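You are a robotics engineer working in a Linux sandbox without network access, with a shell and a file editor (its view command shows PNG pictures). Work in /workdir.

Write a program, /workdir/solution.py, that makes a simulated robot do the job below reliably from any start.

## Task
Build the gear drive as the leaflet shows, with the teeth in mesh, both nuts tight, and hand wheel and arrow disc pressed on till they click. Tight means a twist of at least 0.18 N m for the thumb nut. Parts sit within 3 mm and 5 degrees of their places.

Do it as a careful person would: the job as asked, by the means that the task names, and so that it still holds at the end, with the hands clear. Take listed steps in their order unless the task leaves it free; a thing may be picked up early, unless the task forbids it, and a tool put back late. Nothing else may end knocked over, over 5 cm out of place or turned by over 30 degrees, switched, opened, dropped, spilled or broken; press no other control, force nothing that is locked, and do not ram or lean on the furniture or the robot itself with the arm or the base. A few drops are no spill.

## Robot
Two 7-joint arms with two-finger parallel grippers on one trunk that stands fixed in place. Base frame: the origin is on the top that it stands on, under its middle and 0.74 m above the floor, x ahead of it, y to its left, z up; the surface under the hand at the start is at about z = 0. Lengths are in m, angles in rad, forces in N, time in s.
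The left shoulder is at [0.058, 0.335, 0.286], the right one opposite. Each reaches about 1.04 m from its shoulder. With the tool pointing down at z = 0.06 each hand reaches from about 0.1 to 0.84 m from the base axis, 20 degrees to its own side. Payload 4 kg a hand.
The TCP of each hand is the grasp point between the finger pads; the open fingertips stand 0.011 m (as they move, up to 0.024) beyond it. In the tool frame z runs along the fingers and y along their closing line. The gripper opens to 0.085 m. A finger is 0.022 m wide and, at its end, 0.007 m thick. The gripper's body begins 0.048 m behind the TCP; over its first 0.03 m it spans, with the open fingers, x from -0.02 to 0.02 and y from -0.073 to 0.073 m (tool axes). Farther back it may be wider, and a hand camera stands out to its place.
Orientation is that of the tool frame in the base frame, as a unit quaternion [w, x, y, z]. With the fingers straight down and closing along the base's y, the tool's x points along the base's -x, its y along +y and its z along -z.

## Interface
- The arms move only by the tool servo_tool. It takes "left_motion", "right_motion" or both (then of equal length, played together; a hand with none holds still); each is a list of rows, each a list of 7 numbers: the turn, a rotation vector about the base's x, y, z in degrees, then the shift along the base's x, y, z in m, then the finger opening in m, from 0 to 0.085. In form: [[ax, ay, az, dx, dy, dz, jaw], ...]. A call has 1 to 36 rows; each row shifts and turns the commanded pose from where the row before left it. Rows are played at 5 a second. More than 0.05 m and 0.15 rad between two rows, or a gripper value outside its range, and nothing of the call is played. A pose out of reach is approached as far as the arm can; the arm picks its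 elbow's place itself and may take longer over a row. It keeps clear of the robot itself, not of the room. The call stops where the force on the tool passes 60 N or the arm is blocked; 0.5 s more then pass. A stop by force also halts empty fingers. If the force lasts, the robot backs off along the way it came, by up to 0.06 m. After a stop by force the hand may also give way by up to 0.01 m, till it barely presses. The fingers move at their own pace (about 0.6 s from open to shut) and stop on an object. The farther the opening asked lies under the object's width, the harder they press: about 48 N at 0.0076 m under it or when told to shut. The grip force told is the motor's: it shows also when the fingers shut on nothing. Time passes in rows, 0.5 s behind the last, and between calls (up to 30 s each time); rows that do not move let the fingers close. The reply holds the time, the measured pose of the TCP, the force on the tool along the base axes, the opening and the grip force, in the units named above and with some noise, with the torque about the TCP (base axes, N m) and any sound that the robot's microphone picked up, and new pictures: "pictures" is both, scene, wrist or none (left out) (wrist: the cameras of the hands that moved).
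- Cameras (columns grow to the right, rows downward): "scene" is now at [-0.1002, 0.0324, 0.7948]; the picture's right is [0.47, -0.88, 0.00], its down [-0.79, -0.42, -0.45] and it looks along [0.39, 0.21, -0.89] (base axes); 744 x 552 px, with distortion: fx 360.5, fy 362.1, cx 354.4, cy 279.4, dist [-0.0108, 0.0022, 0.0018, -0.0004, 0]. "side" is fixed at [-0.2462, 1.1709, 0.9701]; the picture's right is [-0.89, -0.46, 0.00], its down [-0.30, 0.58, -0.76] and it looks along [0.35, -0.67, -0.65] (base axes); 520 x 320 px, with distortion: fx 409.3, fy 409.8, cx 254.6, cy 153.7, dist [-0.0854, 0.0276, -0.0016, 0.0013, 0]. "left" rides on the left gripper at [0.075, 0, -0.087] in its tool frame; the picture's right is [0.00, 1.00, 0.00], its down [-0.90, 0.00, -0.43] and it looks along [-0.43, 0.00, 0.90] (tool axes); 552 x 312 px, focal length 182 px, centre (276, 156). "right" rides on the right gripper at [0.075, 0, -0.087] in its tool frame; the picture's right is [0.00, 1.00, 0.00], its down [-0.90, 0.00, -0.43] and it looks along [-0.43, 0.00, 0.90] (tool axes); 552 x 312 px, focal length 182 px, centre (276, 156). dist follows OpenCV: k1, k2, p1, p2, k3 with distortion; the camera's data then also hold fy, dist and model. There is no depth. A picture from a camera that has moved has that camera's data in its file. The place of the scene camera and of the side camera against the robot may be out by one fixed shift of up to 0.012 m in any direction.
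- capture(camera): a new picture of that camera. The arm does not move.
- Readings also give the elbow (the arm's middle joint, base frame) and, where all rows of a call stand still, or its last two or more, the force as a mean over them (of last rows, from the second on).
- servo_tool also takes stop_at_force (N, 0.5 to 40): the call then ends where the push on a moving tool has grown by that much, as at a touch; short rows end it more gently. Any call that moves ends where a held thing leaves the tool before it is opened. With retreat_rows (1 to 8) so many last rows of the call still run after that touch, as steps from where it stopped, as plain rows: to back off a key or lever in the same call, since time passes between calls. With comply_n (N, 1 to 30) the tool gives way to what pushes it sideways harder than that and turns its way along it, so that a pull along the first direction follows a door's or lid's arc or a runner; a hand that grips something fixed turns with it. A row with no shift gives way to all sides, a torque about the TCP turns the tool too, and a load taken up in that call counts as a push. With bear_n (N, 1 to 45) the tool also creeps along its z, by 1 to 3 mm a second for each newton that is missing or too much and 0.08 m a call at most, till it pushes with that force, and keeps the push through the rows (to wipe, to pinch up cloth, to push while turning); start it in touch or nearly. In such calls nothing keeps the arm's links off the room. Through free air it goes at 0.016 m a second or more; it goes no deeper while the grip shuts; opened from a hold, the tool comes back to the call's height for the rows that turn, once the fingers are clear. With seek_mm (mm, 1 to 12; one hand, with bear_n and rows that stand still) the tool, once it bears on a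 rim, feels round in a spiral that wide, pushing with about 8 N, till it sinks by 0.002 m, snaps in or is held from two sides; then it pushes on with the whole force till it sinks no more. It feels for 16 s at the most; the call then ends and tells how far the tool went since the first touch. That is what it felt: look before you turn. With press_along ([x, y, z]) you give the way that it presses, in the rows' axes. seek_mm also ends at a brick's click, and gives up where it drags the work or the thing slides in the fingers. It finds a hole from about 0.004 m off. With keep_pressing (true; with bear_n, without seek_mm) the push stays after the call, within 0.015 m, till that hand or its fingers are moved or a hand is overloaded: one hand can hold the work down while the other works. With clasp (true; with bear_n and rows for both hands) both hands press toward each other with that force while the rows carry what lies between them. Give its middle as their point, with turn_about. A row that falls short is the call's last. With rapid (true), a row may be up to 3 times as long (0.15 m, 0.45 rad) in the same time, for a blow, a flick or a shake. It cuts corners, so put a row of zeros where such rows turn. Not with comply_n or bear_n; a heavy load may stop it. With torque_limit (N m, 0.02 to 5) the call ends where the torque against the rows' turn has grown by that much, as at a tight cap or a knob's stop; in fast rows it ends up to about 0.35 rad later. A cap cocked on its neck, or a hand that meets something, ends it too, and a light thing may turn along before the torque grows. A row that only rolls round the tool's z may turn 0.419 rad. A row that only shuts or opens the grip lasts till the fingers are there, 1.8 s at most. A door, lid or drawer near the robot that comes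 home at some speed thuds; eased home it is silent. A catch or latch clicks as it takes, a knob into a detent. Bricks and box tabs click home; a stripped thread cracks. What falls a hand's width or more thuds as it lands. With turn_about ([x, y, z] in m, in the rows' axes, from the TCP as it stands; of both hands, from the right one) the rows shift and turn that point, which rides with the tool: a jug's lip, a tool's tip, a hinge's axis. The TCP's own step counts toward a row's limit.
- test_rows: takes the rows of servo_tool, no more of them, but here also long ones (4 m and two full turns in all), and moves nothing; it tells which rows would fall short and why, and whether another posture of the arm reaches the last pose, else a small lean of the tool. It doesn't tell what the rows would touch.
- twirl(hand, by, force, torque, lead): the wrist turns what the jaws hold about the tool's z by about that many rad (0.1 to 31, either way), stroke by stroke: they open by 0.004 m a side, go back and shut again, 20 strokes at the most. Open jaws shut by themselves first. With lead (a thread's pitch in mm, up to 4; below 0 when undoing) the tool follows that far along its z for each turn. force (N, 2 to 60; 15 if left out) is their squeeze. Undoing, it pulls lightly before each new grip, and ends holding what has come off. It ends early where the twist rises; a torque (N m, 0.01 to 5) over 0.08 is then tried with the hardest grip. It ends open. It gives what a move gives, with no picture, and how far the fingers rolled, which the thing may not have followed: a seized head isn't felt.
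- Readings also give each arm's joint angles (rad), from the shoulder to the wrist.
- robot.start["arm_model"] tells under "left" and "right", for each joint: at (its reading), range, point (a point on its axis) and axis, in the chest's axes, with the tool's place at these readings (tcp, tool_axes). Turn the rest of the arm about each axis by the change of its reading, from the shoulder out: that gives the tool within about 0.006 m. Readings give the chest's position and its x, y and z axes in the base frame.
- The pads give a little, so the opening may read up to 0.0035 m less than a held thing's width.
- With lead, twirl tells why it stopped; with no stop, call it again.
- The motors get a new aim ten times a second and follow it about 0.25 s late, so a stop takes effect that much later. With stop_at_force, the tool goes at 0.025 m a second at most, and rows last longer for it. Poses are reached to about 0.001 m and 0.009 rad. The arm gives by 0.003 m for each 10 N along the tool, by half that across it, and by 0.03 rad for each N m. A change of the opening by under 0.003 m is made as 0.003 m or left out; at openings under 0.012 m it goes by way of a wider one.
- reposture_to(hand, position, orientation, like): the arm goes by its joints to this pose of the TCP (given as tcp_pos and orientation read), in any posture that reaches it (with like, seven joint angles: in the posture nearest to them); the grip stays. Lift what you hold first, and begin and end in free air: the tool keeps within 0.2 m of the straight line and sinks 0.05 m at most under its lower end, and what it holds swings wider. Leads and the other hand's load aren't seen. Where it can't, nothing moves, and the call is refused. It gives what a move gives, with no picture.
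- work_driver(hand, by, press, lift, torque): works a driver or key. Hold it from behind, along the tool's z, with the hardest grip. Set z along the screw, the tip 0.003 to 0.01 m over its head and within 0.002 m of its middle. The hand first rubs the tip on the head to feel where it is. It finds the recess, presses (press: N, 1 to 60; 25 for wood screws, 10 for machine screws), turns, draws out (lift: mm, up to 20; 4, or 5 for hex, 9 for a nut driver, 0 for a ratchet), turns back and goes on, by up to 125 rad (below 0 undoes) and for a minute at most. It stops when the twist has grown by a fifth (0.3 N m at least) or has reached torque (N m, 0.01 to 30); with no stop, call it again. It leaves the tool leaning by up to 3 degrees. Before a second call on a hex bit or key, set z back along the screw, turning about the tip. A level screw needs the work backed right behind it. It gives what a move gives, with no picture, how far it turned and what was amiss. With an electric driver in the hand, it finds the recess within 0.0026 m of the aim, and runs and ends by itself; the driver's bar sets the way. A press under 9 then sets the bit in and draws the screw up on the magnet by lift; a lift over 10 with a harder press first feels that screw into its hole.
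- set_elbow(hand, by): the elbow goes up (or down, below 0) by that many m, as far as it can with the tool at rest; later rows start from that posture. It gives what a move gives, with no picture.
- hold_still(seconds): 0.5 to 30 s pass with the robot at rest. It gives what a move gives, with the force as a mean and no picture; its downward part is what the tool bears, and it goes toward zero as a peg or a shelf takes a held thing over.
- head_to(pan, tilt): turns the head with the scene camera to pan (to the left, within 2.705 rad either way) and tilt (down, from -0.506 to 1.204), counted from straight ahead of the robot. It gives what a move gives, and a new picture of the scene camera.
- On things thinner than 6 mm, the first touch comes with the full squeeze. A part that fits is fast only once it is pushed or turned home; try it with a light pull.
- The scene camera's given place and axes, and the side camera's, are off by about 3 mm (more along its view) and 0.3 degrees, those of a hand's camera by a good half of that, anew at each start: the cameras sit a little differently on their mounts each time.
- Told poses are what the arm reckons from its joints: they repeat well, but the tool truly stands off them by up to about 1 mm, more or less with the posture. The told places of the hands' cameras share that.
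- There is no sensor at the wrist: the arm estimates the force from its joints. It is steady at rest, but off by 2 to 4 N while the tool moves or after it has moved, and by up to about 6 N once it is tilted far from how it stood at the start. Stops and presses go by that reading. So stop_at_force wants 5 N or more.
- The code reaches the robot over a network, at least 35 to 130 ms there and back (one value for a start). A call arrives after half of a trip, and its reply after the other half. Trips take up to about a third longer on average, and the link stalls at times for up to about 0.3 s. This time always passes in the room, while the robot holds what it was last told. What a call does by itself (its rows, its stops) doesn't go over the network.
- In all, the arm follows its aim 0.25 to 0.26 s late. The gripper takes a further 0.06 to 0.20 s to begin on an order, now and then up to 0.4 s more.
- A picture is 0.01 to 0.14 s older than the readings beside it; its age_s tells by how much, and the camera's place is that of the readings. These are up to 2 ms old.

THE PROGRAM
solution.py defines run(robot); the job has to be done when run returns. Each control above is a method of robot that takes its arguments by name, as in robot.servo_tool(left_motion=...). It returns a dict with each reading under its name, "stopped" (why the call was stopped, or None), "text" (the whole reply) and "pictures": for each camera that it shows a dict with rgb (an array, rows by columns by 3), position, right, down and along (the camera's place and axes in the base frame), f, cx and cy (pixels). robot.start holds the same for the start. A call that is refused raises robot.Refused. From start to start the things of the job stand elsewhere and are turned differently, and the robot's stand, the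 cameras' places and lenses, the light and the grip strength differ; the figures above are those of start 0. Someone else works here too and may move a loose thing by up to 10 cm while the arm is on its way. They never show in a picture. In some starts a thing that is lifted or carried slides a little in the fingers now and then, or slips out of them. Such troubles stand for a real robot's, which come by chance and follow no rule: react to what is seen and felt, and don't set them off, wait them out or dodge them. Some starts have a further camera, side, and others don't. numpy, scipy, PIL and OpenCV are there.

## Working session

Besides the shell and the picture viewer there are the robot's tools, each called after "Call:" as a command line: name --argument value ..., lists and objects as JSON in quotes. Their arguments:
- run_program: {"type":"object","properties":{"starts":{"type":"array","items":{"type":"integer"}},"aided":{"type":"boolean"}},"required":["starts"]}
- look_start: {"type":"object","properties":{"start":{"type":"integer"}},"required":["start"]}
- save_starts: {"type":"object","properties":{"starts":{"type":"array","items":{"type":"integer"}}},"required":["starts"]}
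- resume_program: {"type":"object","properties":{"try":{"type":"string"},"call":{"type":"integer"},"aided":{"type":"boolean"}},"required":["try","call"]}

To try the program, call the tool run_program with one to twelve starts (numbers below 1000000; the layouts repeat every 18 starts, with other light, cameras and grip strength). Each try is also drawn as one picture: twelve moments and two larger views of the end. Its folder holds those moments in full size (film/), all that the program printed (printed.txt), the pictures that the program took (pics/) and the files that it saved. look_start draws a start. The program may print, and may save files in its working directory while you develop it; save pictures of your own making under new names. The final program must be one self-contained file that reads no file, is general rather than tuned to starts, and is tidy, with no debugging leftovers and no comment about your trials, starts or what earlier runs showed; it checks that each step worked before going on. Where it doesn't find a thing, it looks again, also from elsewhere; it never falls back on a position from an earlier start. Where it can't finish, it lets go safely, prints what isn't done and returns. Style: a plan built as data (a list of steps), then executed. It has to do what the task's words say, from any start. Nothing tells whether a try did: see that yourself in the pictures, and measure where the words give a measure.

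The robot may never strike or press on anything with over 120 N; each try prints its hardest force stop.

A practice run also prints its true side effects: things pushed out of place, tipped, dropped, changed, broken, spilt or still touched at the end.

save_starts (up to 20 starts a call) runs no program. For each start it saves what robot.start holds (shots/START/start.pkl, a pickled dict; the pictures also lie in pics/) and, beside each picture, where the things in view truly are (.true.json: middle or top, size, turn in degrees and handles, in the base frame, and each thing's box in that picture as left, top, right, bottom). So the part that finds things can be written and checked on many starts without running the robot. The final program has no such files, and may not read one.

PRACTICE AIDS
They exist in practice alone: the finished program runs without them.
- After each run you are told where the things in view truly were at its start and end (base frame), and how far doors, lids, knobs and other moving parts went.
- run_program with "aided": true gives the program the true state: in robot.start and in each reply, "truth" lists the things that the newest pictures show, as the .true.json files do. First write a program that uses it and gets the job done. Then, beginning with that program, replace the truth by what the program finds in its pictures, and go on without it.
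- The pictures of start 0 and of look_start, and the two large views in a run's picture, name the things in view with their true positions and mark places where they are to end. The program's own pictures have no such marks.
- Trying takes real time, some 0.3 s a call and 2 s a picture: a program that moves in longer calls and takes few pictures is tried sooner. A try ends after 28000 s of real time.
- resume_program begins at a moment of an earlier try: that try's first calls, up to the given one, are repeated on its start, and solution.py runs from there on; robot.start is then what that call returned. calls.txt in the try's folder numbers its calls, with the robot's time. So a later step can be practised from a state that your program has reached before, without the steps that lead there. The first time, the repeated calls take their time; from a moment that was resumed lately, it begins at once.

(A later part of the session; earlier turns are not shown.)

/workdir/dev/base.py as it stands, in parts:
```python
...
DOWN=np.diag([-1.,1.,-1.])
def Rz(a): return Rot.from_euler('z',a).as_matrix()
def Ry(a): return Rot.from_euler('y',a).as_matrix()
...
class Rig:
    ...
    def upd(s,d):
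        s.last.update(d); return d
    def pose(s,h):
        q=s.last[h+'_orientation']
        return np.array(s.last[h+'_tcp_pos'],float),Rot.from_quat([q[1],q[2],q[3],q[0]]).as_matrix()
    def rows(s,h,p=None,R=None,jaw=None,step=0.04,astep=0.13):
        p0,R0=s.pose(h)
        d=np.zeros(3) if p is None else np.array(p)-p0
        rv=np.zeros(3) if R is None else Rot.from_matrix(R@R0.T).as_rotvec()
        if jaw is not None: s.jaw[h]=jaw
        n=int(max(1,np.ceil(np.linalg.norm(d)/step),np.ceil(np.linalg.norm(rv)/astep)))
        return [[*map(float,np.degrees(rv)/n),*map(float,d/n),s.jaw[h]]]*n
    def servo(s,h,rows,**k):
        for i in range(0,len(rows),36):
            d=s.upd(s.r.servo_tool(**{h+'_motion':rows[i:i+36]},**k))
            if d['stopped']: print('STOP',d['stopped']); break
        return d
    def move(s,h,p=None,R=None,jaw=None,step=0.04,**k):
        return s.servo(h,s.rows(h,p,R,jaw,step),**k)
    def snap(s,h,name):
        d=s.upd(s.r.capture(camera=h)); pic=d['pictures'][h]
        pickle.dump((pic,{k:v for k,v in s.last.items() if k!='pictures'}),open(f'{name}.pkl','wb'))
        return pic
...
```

View /workdir/tmp/m.png

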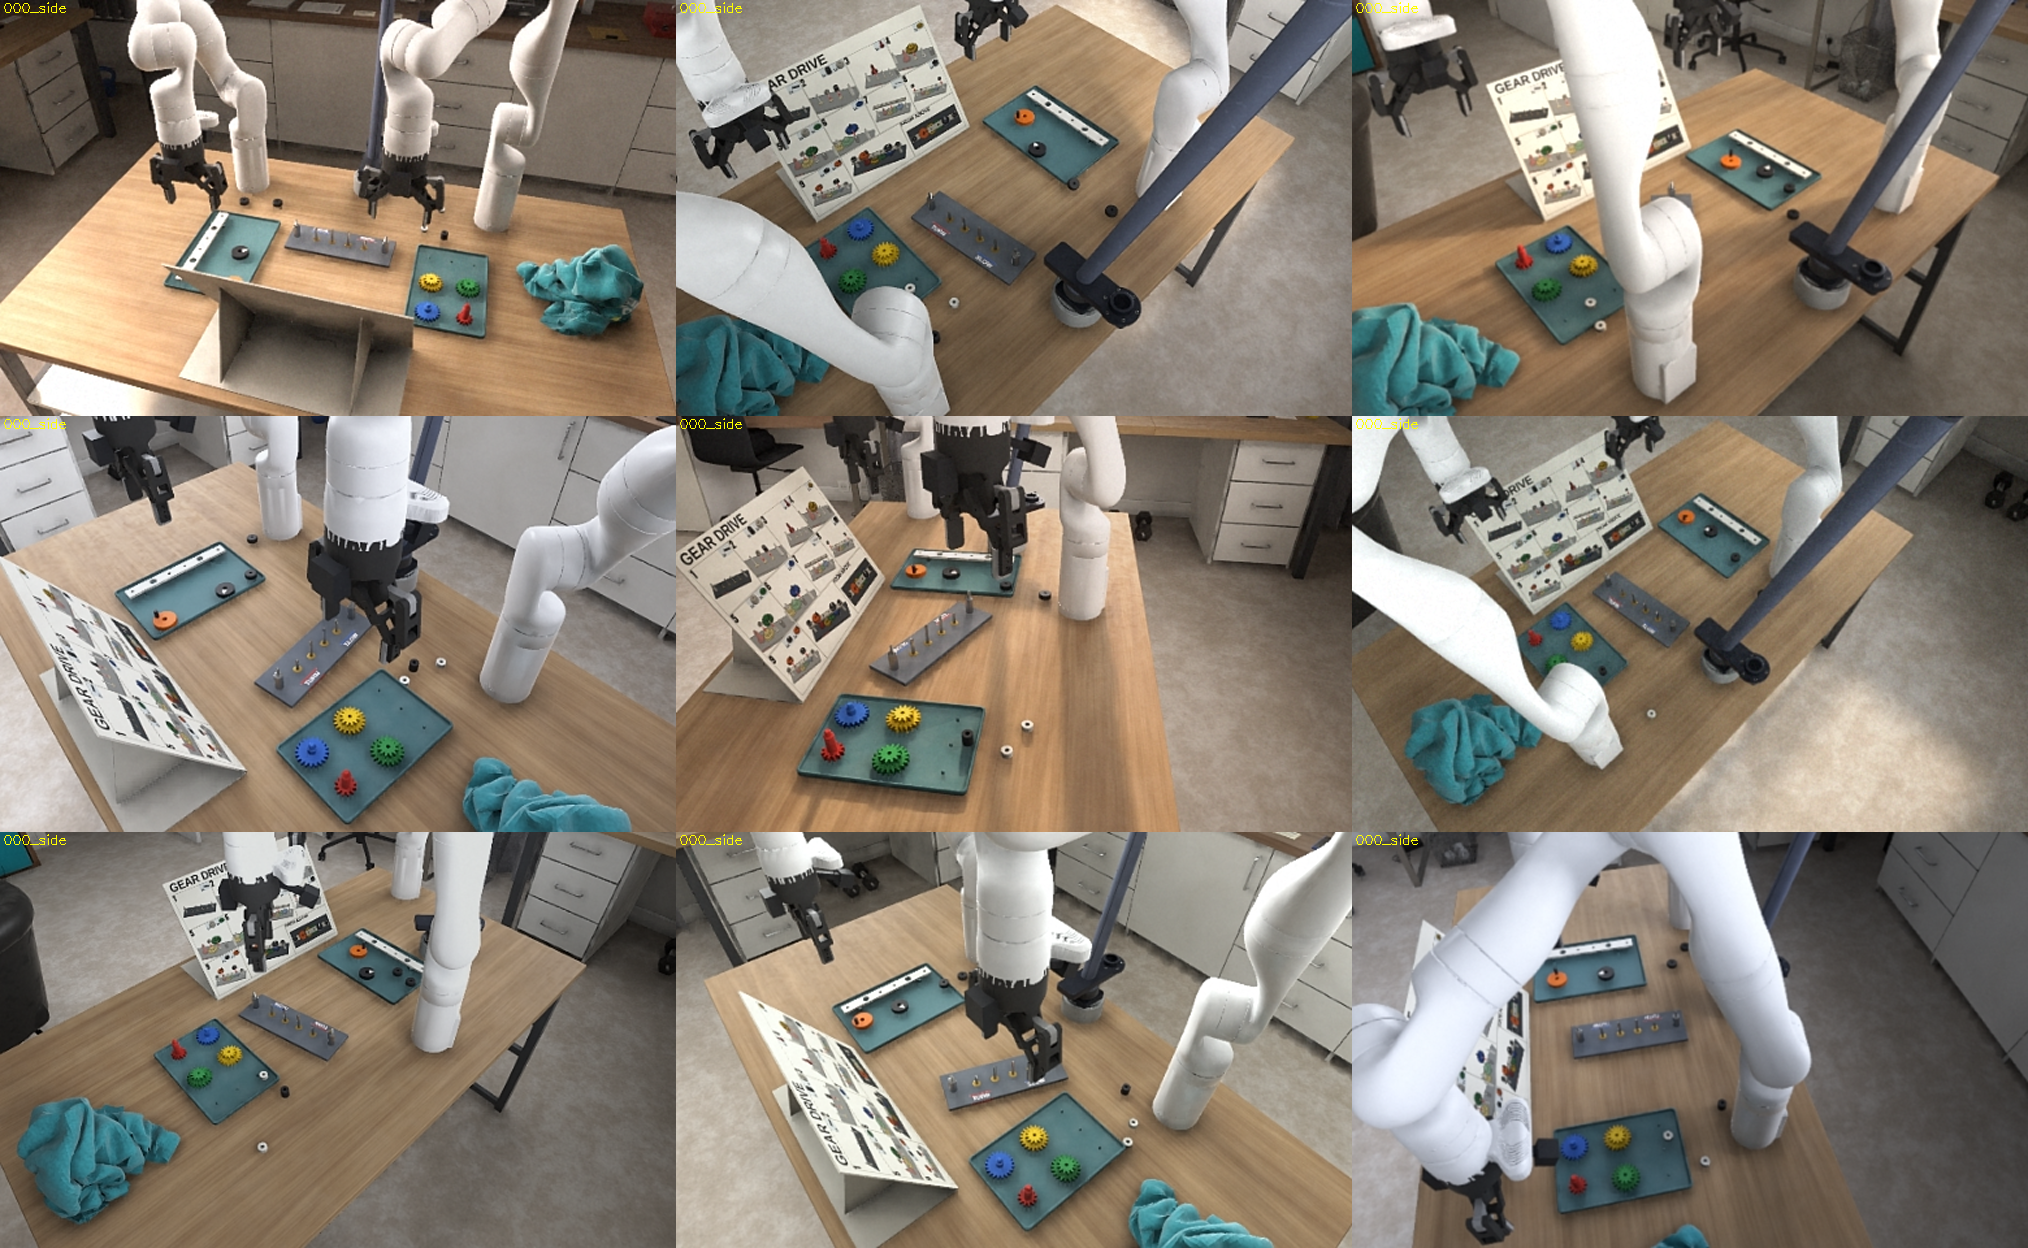

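```bash
cd /workdir; cat >> dev/base.py <<'E'
def wrap(a): return (a+np.pi)%(2*np.pi)-np.pi
def TR(yaw,tilt=0): return Rz(yaw)@Ry(-tilt)@DOWN
L1,L2,L3=0.4208,0.3143,0.3095
def ik(h,p,R,sw):
    sg=1 if h=='left' else -1
    S=np.array([0.06,0.33*sg,0.2859]); W=p-R[:,2]*L3; d=np.linalg.norm(W-S); u=(W-S)/d
    c=(d*d-L1*L1-L2*L2)/(2*L1*L2)
    if abs(c)>1: return None
    q4=np.arccos(c); a=(L1*L1-L2*L2+d*d)/(2*d); b=np.sqrt(L1*L1-a*a)
    side=np.cross([0,0,1],u); side/=np.linalg.norm(side); up=np.cross(u,side)
    E=a*u+b*(up*np.cos(sw)+side*np.sin(sw))
    q1=np.arctan2(E[1],E[0]); q2=np.arccos(E[2]/L1)
    A=Rz(q1)@Ry(q2); f=A.T@(W-S-E); q3=np.arctan2(f[1],f[0])
    M=(A@Rz(q3)@Ry(q4)).T@R@np.diag([-1,-1,1])
    q6=np.arccos(M[2,2]); q5=np.arctan2(M[1,2],M[0,2]); q7=np.arctan2(M[2,1],-M[2,0])
    return np.array([-sg*q1,q2,sg*q3,q4,sg*q5,q6,sg*q7])
E
cat dev/base.py > solution.py; cat >> solution.py <<'E'
import time
def run(robot):
    g=Rig(robot)
    r=np.radians
    np.set_printoptions(precision=3,suppress=True)
    T=np.array([0.111,0.271,0.02])
    def trial(h,yaw,tilt,sw,back=0.12):
        R=TR(r(yaw),r(tilt)); p=T-R[:,2]*back
        q=ik(h,p,R,r(sw)); print('==',h,yaw,tilt,sw,q,ik(h,T,R,r(sw)))
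        x=Rot.from_matrix(R).as_quat()
        t0=time.time()
        try:
            d=g.upd(robot.reposture_to(hand=h,position=list(map(float,p)),orientation=[float(x[3]),*map(float,x[:3])],like=list(map(float,q))))
            print('  got',d[h+'_joint angles'],d['time_s'],d['stopped'],[ (k,d[k]) for k in d if k not in robot.start],time.time()-t0)
        except robot.Refused as e:
            print('  refused',e); return
        g.jaw[h]=0.04
        g.servo(h,[[0,0,0,0,0,0,0.04]])
        t0=time.time()
        d=robot.test_rows(**{h+'_motion':g.rows(h,T,R,step=0.01)})
        print('  test',{k:v for k,v in d.items() if k not in('truth','pictures')},time.time()-t0)
    trial('left',-30,-40,25)
    trial('left',-30,-50,25)
    trial('left',-30,-60,25)
    trial('left',-10,-45,25)
    trial('left',-10,-60,25)
    trial('left',150,40,0)
    trial('left',170,45,0)
    g.move('left',[0.35,0.4,0.25],TR(r(170)))
    g.move('left',[0.2,0.7,0.3],TR(r(170)))
    g.move('right',[0.3,0.05,0.25],TR(r(0)))
    trial('right',130,25,-20)
    trial('right',110,35,-20)
    trial('right',-50,-45,-20)
    trial('right',40,0,-20)
E
```

```text
(no output)
```

Call:
run_program --starts '[11]'

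```text
start 11: the program ran to its end; ended at 73 s after 32 calls; force stops 0; side effects: none; picture: runs/005_start11/film.png
truly, at the start (base frame, m): gear drive bed middle [0.271, 0.047, 0.031], turned 0.0 degrees; red pinion middle [0.415, 0.38, 0.03], turned -90.0 degrees; yellow double gear middle [0.33, 0.3, 0.015], turned -90.0 degrees; green double gear middle [0.325, 0.382, 0.015], turned -90.0 degrees; blue gear middle [0.415, 0.302, 0.02], turned -90.0 degrees; short spacer middle [0.232, 0.316, 0.01], turned -9.0 degrees; short spacer middle [0.172, 0.38, 0.005], turned -118.0 degrees; tall spacer middle [0.111, 0.271, 0.01], turned -83.0 degrees; bridge bar middle [0.345, -0.246, 0.016], turned 0.0 degrees; thumb nut middle [0.131, -0.152, 0.008], turned -109.0 degrees; thumb nut middle [0.085, -0.207, 0.008], turned -52.0 degrees; orange hand wheel middle [0.425, -0.155, 0.02], turned -90.0 degrees; black arrow disc middle [0.302, -0.151, 0.011], turned -82.0 degrees; gear drive leaflet middle [0.595, 0.08, 0.133], turned -90.0 degrees; gear tray middle [0.33, 0.34, 0.006], turned -90.0 degrees; teal t-shirt middle [0.292, 0.638, 0.044], its own corners (two of the hem, then the upper outer ends) [[0.198, 0.63, 0.003], [0.302, 0.656, 0.002], [0.211, 0.509, 0.012], [0.223, 0.697, 0.001]], the middle of its top edge [0.402, 0.606, 0.005], 12% lying open
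truly, at the end (base frame, m): gear drive bed middle [0.271, 0.047, 0.031], turned 0.0 degrees; red pinion middle [0.415, 0.38, 0.03], turned -90.0 degrees; yellow double gear middle [0.33, 0.3, 0.015], turned -90.0 degrees; green double gear middle [0.325, 0.382, 0.015], turned -90.0 degrees; blue gear middle [0.415, 0.302, 0.02], turned -90.0 degrees; short spacer middle [0.232, 0.316, 0.01], turned -9.0 degrees; short spacer middle [0.172, 0.38, 0.005], turned -118.0 degrees; tall spacer middle [0.111, 0.271, 0.01], turned -83.0 degrees; bridge bar middle [0.345, -0.246, 0.016], turned 0.0 degrees; thumb nut middle [0.131, -0.152, 0.008], turned -109.0 degrees; thumb nut middle [0.085, -0.207, 0.008], turned -52.0 degrees; orange hand wheel middle [0.425, -0.155, 0.02], turned -90.0 degrees; black arrow disc middle [0.302, -0.151, 0.011], turned -82.0 degrees; gear tray middle [0.33, 0.34, 0.006], turned -90.0 degrees; teal t-shirt middle [0.292, 0.638, 0.044], its own corners (two of the hem, then the upper outer ends) [[0.198, 0.63, 0.003], [0.302, 0.656, 0.002], [0.211, 0.509, 0.012], [0.223, 0.697, 0.001]], the middle of its top edge [0.402, 0.606, 0.005], 12% lying open; gear drive leaflet middle [0.595, 0.08, 0.133], turned -90.0 degrees
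57898759841919
  test {'stopped': None, 'text': 'every row is in reach', 'every row is in reach': ''} 0.0934603214263916
== left -10 -45 25 [-0.149  0.763 -0.654  2.126  0.199  1.159  2.627] [-0.041  0.978 -0.527  2.39   0.374  0.687  2.47 ]
  got [-0.162, 0.787, -0.67, 2.112, 0.22, 1.159, 2.613] 21.1 None [] 1.3145980834960938
  test {'stopped': None, 'text': 'every row is in reach', 'every row is in reach': ''} 0.09351515769958496
== left -10 -60 25 [-0.057  1.016 -0.516  1.893  0.168  1.368  2.701] [-0.023  1.146 -0.456  2.188  0.247  0.948  2.632]
  got [-0.075, 1.042, -0.541, 1.878, 0.188, 1.372, 2.679] 23.3 None [] 1.00254487991333
  test {'stopped': None, 'text': 'every row is in reach', 'every row is in reach': ''} 0.09119939804077148
== left 150 40 0 [ 0.597  0.576 -0.     2.169 -0.053  1.095 -0.032] [ 0.617  0.832  0.     2.428 -0.11   0.58   0.02 ]
  got [0.597, 0.572, 0.005, 2.171, -0.051, 1.093, -0.023] 32.6 None [] 5.848968744277954
  test {'stopped': None, 'text': 'every row is in reach', 'every row is in reach': ''} 0.1008608341217041
== left 170 45 0 [ 0.309  0.66   0.     2.126 -0.105  1.139 -0.051] [ 0.349  0.892  0.     2.39  -0.205  0.648  0.04 ]
  got [0.302, 0.661, -0.007, 2.124, -0.099, 1.14, -0.061] 34.9 None [] 1.017322301864624
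  test {'stopped': None, 'text': 'every row is in reach', 'every row is in reach': ''} 0.09682798385620117
== right 130 25 -20 [ 0.894  0.715 -0.531  1.643 -0.044  0.611 -2.108] [ 1.048  0.938 -0.438  1.596 -0.034  0.408 -2.117]
  got [0.895, 0.728, -0.527, 1.632, -0.042, 0.607, -2.1] 55.2 None [] 9.707131624221802
  test {'stopped': None, 'text': 'every row is in reach', 'every row is in reach': ''} 0.09380674362182617
== right 110 35 -20 [ 0.808  0.646 -0.588  2.015 -0.474  0.091 -1.972] [ 1.024  0.913 -0.447  1.857 -2.735  0.074  0.286]
  got [0.815, 0.66, -0.572, 2.0, -0.52, 0.094, -1.92] 58.9 None [] 1.5535051822662354
  test {'stopped': None, 'text': 'every row is in reach', 'every row is in reach': ''} 0.10155677795410156
== right -50 -45 -20 [ 0.655  0.802 -0.494  1.871 -0.975  0.492  2.165] [ 0.889  1.011 -0.413  1.758 -1.326  0.387  2.453]
  got [0.641, 0.822, -0.513, 1.861, -0.955, 0.476, 2.155] 72.2 None [] 8.729779958724976
  test {'stopped': None, 'text': 'every row is in reach', 'every row is in reach': ''} 0.09728837013244629
== right 40 0 -20 [ 1.282  0.871 -0.446  1.122  0.359  1.222  2.131] [ 1.289  1.023 -0.411  1.224  0.424  0.978  2.08 ]
  refused it found no way there; nothing moved
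```

```bash
cd /workdir; cat runs/005*/printed.txt
```

```text
== left -30 -40 25 [ 0.091  0.69  -0.713  2.169  0.254  1.138  2.638] [ 0.21   0.923 -0.555  2.428  0.497  0.669  2.418]
  got [0.08, 0.726, -0.737, 2.147, 0.286, 1.148, 2.606] 15.7 None [] 10.407111883163452
  test {'stopped': None, 'text': 'every row is in reach', 'every row is in reach': ''} 0.08253669738769531
== left -30 -50 25 [ 0.182  0.855 -0.594  2.012  0.231  1.275  2.687] [ 0.231  1.028 -0.504  2.289  0.379  0.843  2.557]
  refused it found no way there; nothing moved
== left -30 -60 25 [ 0.242  1.023 -0.514  1.854  0.211  1.417  2.726] [ 0.254  1.143 -0.458  2.156  0.305  1.012  2.642]
  got [0.222, 1.051, -0.545, 1.838, 0.236, 1.424, 2.697] 18.5 None [] 1.057898759841919
  test {'stopped': None, 'text': 'every row is in reach', 'every row is in reach': ''} 0.0934603214263916
== left -10 -45 25 [-0.149  0.763 -0.654  2.126  0.199  1.159  2.627] [-0.041  0.978 -0.527  2.39   0.374  0.687  2.47 ]
  got [-0.162, 0.787, -0.67, 2.112, 0.22, 1.159, 2.613] 21.1 None [] 1.3145980834960938
  test {'stopped': None, 'text': 'every row is in reach', 'every row is in reach': ''} 0.09351515769958496
== left -10 -60 25 [-0.057  1.016 -0.516  1.893  0.168  1.368  2.701] [-0.023  1.146 -0.456  2.188  0.247  0.948  2.632]
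  got [-0.075, 1.042, -0.541, 1.878, 0.188, 1.372, 2.679] 23.3 None [] 1.00254487991333
  test {'stopped': None, 'text': 'every row is in reach', 'every row is in reach': ''} 0.09119939804077148
== left 150 40 0 [ 0.597  0.576 -0.     2.169 -0.053  1.095 -0.032] [ 0.617  0.832  0.     2.428 -0.11   0.58   0.02 ]
  got [0.597, 0.572, 0.005, 2.171, -0.051, 1.093, -0.023] 32.6 None [] 5.848968744277954
  test {'stopped': None, 'text': 'every row is in reach', 'every row is in reach': ''} 0.1008608341217041
== left 170 45 0 [ 0.309  0.66   0.     2.126 -0.105  1.139 -0.051] [ 0.349  0.892  0.     2.39  -0.205  0.648  0.04 ]
  got [0.302, 0.661, -0.007, 2.124, -0.099, 1.14, -0.061] 34.9 None [] 1.017322301864624
  test {'stopped': None, 'text': 'every row is in reach', 'every row is in reach': ''} 0.09682798385620117
== right 130 25 -20 [ 0.894  0.715 -0.531  1.643 -0.044  0.611 -2.108] [ 1.048  0.938 -0.438  1.596 -0.034  0.408 -2.117]
  got [0.895, 0.728, -0.527, 1.632, -0.042, 0.607, -2.1] 55.2 None [] 9.707131624221802
  test {'stopped': None, 'text': 'every row is in reach', 'every row is in reach': ''} 0.09380674362182617
== right 110 35 -20 [ 0.808  0.646 -0.588  2.015 -0.474  0.091 -1.972] [ 1.024  0.913 -0.447  1.857 -2.735  0.074  0.286]
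  got [0.815, 0.66, -0.572, 2.0, -0.52, 0.094, -1.92] 58.9 None [] 1.5535051822662354
  test {'stopped': None, 'text': 'every row is in reach', 'every row is in reach': ''} 0.10155677795410156
== right -50 -45 -20 [ 0.655  0.802 -0.494  1.871 -0.975  0.492  2.165] [ 0.889  1.011 -0.413  1.758 -1.326  0.387  2.453]
  got [0.641, 0.822, -0.513, 1.861, -0.955, 0.476, 2.155] 72.2 None [] 8.729779958724976
  test {'stopped': None, 'text': 'every row is in reach', 'every row is in reach': ''} 0.09728837013244629
== right 40 0 -20 [ 1.282  0.871 -0.446  1.122  0.359  1.222  2.131] [ 1.289  1.023 -0.411  1.224  0.424  0.978  2.08 ]
  refused it found no way there; nothing moved
```

```bash
cd /workdir; cat >> dev/base.py <<'E'
np.set_printoptions(precision=4,suppress=True,linewidth=200)
def tip(w): return 0.011+np.sqrt(0.0571**2-(w/2-0.0049)**2)-0.0437
class X(Rig):
    def S(s,h): return np.array([0.06,0.33 if h=='left' else -0.33])
    def yaw(s,h):
        R=s.pose(h)[1]; return np.arctan2(-R[0,1],R[1,1])
    def say(s,h,t,d=None):
        l=s.last; p,R=s.pose(h)
        ex={k:v for k,v in (d or {}).items() if k not in s.r.start and 'allow a turn' not in k}
        print(f"{t:10s} t={l['time_s']} p={np.round(p*1000,1)} yaw={np.degrees(s.yaw(h)):.1f} z={np.round(R[:2,2],3)} F={l[h+'_force']} T={l[h+'_wrist_torque']} w={l[h+'_width']} g={l[h+'_finger_force']}",(d or {}).get('stopped') or '',ex or '')
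    def go(s,h,p,yaw,jaw=None):
        p0,R0=s.pose(h); y0=s.yaw(h); sg=1 if h=='left' else -1
        az=lambda p: np.arctan2(*(p[:2]-s.S(h))[::-1])
        p=np.array(p,float)
        q7=s.last[h+'_joint angles'][6]
        dy=wrap(yaw-y0); daz=az(p)-az(p0)
        dy=min((dy+k*2*np.pi for k in(-1,0,1)),key=lambda d:abs(q7-sg*(d-daz)))
        n=int(max(1,np.ceil(np.linalg.norm(p-p0)/0.04),np.ceil(abs(dy)/0.14)))
        if jaw is not None: s.jaw[h]=jaw
        d=s.servo(h,[[0,0,float(np.degrees(dy)/n),*map(float,(p-p0)/n),s.jaw[h]]]*n); s.say(h,'go',d)
        d=s.move(h,p,TR(yaw)); s.say(h,' fix',d); print('     q',s.last[h+'_joint angles'],ik(h,p,TR(yaw),0))
    def dz(s,h,dz,n=1,jaw=None,rot=0,t='dz',**k):
        if jaw is not None: s.jaw[h]=jaw
        d=s.servo(h,[[0,0,rot/n,0,0,dz/n,s.jaw[h]]]*n,**k); s.say(h,t,d); return d
    def truth(s,name):
        return [t for t in s.last['truth'] if name in t['name']]
    def pick(s,h,xy,zt,w,yaw):
        z=zt+tip(w)
        s.go(h,[*xy,0.12],yaw,w+0.016); s.snap(h,f's{s.n:02d}look'); 
        s.move(h,[*xy,z+0.02],TR(yaw)); s.move(h,[*xy,z+0.02],TR(yaw)); s.snap(h,f's{s.n:02d}near')
        d=s.move(h,[*xy,z],TR(yaw),stop_at_force=8); s.say(h,'down',d)
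        s.dz(h,0,1,max(0,w-0.008),t='close')
        s.dz(h,0.12-z,4,t='lift')
    def place(s,h,xy,top,zt,w,yaw,name):
        z=zt+tip(w)
        s.go(h,[*xy,0.12],yaw); s.move(h,[*xy,top+tip(w)+0.008],TR(yaw));s.move(h,[*xy,top+tip(w)+0.008],TR(yaw)); s.say(h,'over'); s.snap(h,f's{s.n:02d}held')
        for k in range(7):
            d=s.move(h,[*xy,z-0.003],TR(yaw+k*0.052),step=0.004,stop_at_force=7); s.say(h,'insert',d)
            e=s.pose(h)[0][2]-z; print('   above seat',e)
            if e<0.003: break
            s.dz(h,0.004); s.dz(h,0,rot=3)
        s.dz(h,0,1,w+0.012,t='open'); s.dz(h,0.13-z,4); s.snap(h,f's{s.n:02d}done'); print(s.truth(name),s.truth('bed')); s.n+=1
E
cat dev/base.py > solution.py; cat >> solution.py <<'E'
def run(robot):
    g=X(robot); r=np.radians
    b=g.truth('bed')[0]; by=r(b['yaw']); B=lambda x:np.array(b['centre'][:2])+x*np.array([np.cos(by),np.sin(by)])
    g.go('left',[0.25,0.62,0.32],r(120))
    g.go('right',[0.3,-0.12,0.1],r(-40))
    h='right'
    for w in (0.085,0.054,0.018):
        g.move(h,[0.3,-0.12,0.035],jaw=w); g.dz(h,0,4)
        g.dz(h,-0.03,15,stop_at_force=6,t='touch'); g.dz(h,0,3,t='still'); g.dz(h,0.001,t='up1'); g.dz(h,0.001,t='up1');g.dz(h,0.001,t='up1'); g.dz(h,0.02)
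    g.dz(h,0.08,2)
    g.pick(h,[0.228,0.257],0.007,0.018,r(0)); g.place(h,B(0.02),0.052,0.0125,0.018,by,'short')
    g.pick(h,[0.164,0.171],0.006,0.018,r(0)); g.place(h,B(0.06),0.05,0.0165,0.018,by,'tall')
    g.dz(h,0.19,5); g.go(h,[0.4,-0.33,0.32],r(-60)); g.go('right',[0.25,-0.62,0.32],r(-120))
    h='left'; g.go(h,[0.415,0.28,0.32],r(90))
    g.pick(h,[0.415,0.28],0.022,0.014,r(90)); g.place(h,B(-0.06),0.053,0.0275,0.014,by,'red')
    g.pick(h,[0.33,0.2],0.007,0.054,r(90)); g.place(h,B(-0.02),0.052,0.0125,0.054,by,'yellow')
    g.pick(h,[0.325,0.282],0.007,0.054,r(90)); g.place(h,B(0.02),0.052,0.0225,0.054,by,'green')
    g.pick(h,[0.415,0.202],0.007,0.054,r(90)); g.place(h,B(0.06),0.046,0.0325,0.054,by,'blue')
E
```

```text
(no output)
```

Call:
run_program --starts '[14]' --aided true

```text
start 14: the program ran to its end; ended at 193 s after 164 calls; force stops 0; side effects: none; picture: runs/006_start14/film.png
truly, at the start (base frame, m): gear drive bed middle [0.326, 0.012, 0.031], turned 9.0 degrees; red pinion middle [0.415, 0.28, 0.03], turned -90.0 degrees; yellow double gear middle [0.33, 0.2, 0.015], turned -90.0 degrees; green double gear middle [0.325, 0.282, 0.015], turned -90.0 degrees; blue gear middle [0.415, 0.202, 0.02], turned -90.0 degrees; short spacer middle [0.051, 0.163, 0.005], turned -32.0 degrees; short spacer middle [0.228, 0.257, 0.01], turned 137.0 degrees; tall spacer middle [0.164, 0.171, 0.01], turned 30.0 degrees; bridge bar middle [0.345, -0.346, 0.016], turned 0.0 degrees; thumb nut middle [0.191, -0.214, 0.008], turned -147.0 degrees; thumb nut middle [0.237, -0.3, 0.013], turned 9.0 degrees; orange hand wheel middle [0.364, -0.245, 0.02], turned 12.0 degrees; black arrow disc middle [0.286, -0.226,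 0.011], turned 79.0 degrees; gear drive leaflet middle [0.599, -0.075, 0.133], turned -90.0 degrees; gear tray middle [0.33, 0.24, 0.006], turned -90.0 degrees; fittings tray middle [0.345, -0.29, 0.007], turned -90.0 degrees
truly, at the end (base frame, m): gear drive bed middle [0.326, 0.012, 0.031], turned 9.0 degrees; red pinion middle [0.266, 0.003, 0.037], turned 119.0 degrees; yellow double gear middle [0.306, 0.01, 0.022], turned -126.0 degrees; green double gear middle [0.346, 0.015, 0.032], turned 158.0 degrees; blue gear middle [0.386, 0.022, 0.047], turned -151.0 degrees; short spacer middle [0.051, 0.163, 0.005], turned -32.0 degrees; short spacer middle [0.346, 0.015, 0.017], turned 116.0 degrees; tall spacer middle [0.386, 0.022, 0.022], turned 40.0 degrees; bridge bar middle [0.345, -0.346, 0.016], turned 0.0 degrees; thumb nut middle [0.191, -0.214, 0.008], turned -147.0 degrees; thumb nut middle [0.237, -0.3, 0.013], turned 9.0 degrees; orange hand wheel middle [0.364, -0.245, 0.02], turned 12.0 degrees; black arrow disc middle [0.286, -0.226, 0.011], turned 79.0 degrees; gear drive leaflet middle [0.599, -0.075, 0.133], turned -90.0 degrees; gear tray middle [0.33, 0.24, 0.006], turned -90.0 degrees; fittings tray middle [0.345, -0.29, 0.007], turned -90.0 degrees
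4.2 z=[0. 0.] F=[2.6, 1.0, -1.4] T=[0.08, 0.3, -0.02] w=0.0534 g=46.6  
STOP stopped in row 3 (left hand): the force on the tool changed by as much as was asked; the commanded pose now lies on the row's line, as far along as the tool got
insert     t=186.1 p=[385.5  21.4  57.2] yaw=24.1 z=[ 0.    -0.002] F=[3.8, 1.1, 1.4] T=[-0.02, 0.54, 0.02] w=0.0534 g=46.5 stopped in row 3 (left hand): the force on the tool changed by as much as was asked; the commanded pose now lies on the row's line, as far along as the tool got {'stopped in row 3 (left hand)': "the force on the tool changed by as much as was asked; the commanded pose now lies on the row's line, as far along as the tool got"}
   above seat 0.004750213675647277
dz         t=186.9 p=[385.5  21.7  60.8] yaw=24.1 z=[ 0.    -0.002] F=[3.7, 0.7, 0.4] T=[0.04, 0.59, -0.07] w=0.0534 g=46.8  
dz         t=187.7 p=[385.7  21.8  60.6] yaw=26.9 z=[ 0.    -0.002] F=[3.6, 0.3, 1.0] T=[-0.04, 0.57, -0.04] w=0.0534 g=46.9  
STOP stopped in row 3 (left hand): the force on the tool changed by as much as was asked; the commanded pose now lies on the row's line, as far along as the tool got
insert     t=189.0 p=[385.2  21.3  57.2] yaw=26.8 z=[ 0.    -0.002] F=[2.4, 2.0, 0.7] T=[-0.16, 0.23, 0.1] w=0.0534 g=46.6 stopped in row 3 (left hand): the force on the tool changed by as much as was asked; the commanded pose now lies on the row's line, as far along as the tool got {'stopped in row 3 (left hand)': "the force on the tool changed by as much as was asked; the commanded pose now lies on the row's line, as far along as the tool got"}
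   above seat 0.004750213675647277
dz         t=189.8 p=[385.2  21.5  60.9] yaw=26.9 z=[ 0.    -0.002] F=[2.0, 1.4, -0.9] T=[-0.03, 0.26, -0.04] w=0.0534 g=47.0  
dz         t=190.6 p=[385.2  21.5  60.6] yaw=29.9 z=[ 0.001 -0.002] F=[2.8, 0.6, 1.4] T=[0.07, 0.2, -0.07] w=0.0534 g=46.6  
open       t=191.6 p=[385.   21.6  60.9] yaw=29.9 z=[ 0.001 -0.002] F=[3.1, 0.3, 2.8] T=[0.09, 0.37, -0.12] w=0.0663 g=0.1  {'left_mean force': [2.98, 0.37, 2.4], 'right_mean force': [0.05, 0.56, -1.78]}
dz         t=193.0 p=[385.   21.7 139. ] yaw=29.9 z=[ 0.001 -0.004] F=[2.1, 0.7, -0.5] T=[-0.01, 0.28, -0.05] w=0.0663 g=0.0  
[{'name': 'blue gear', 'centre': [0.386, 0.022, 0.047], 'size': [0.054, 0.054, 0.029], 'yaw': -151.0, 'tilt': 0, 'foot_top_z': [0.032, 0.061]}] [{'name': 'gear drive bed', 'centre': [0.326, 0.012, 0.031], 'size': [0.26, 0.09, 0.061], 'yaw': 9.0, 'tilt': 0, 'foot_top_z': [0.0, 0.061]}]
```

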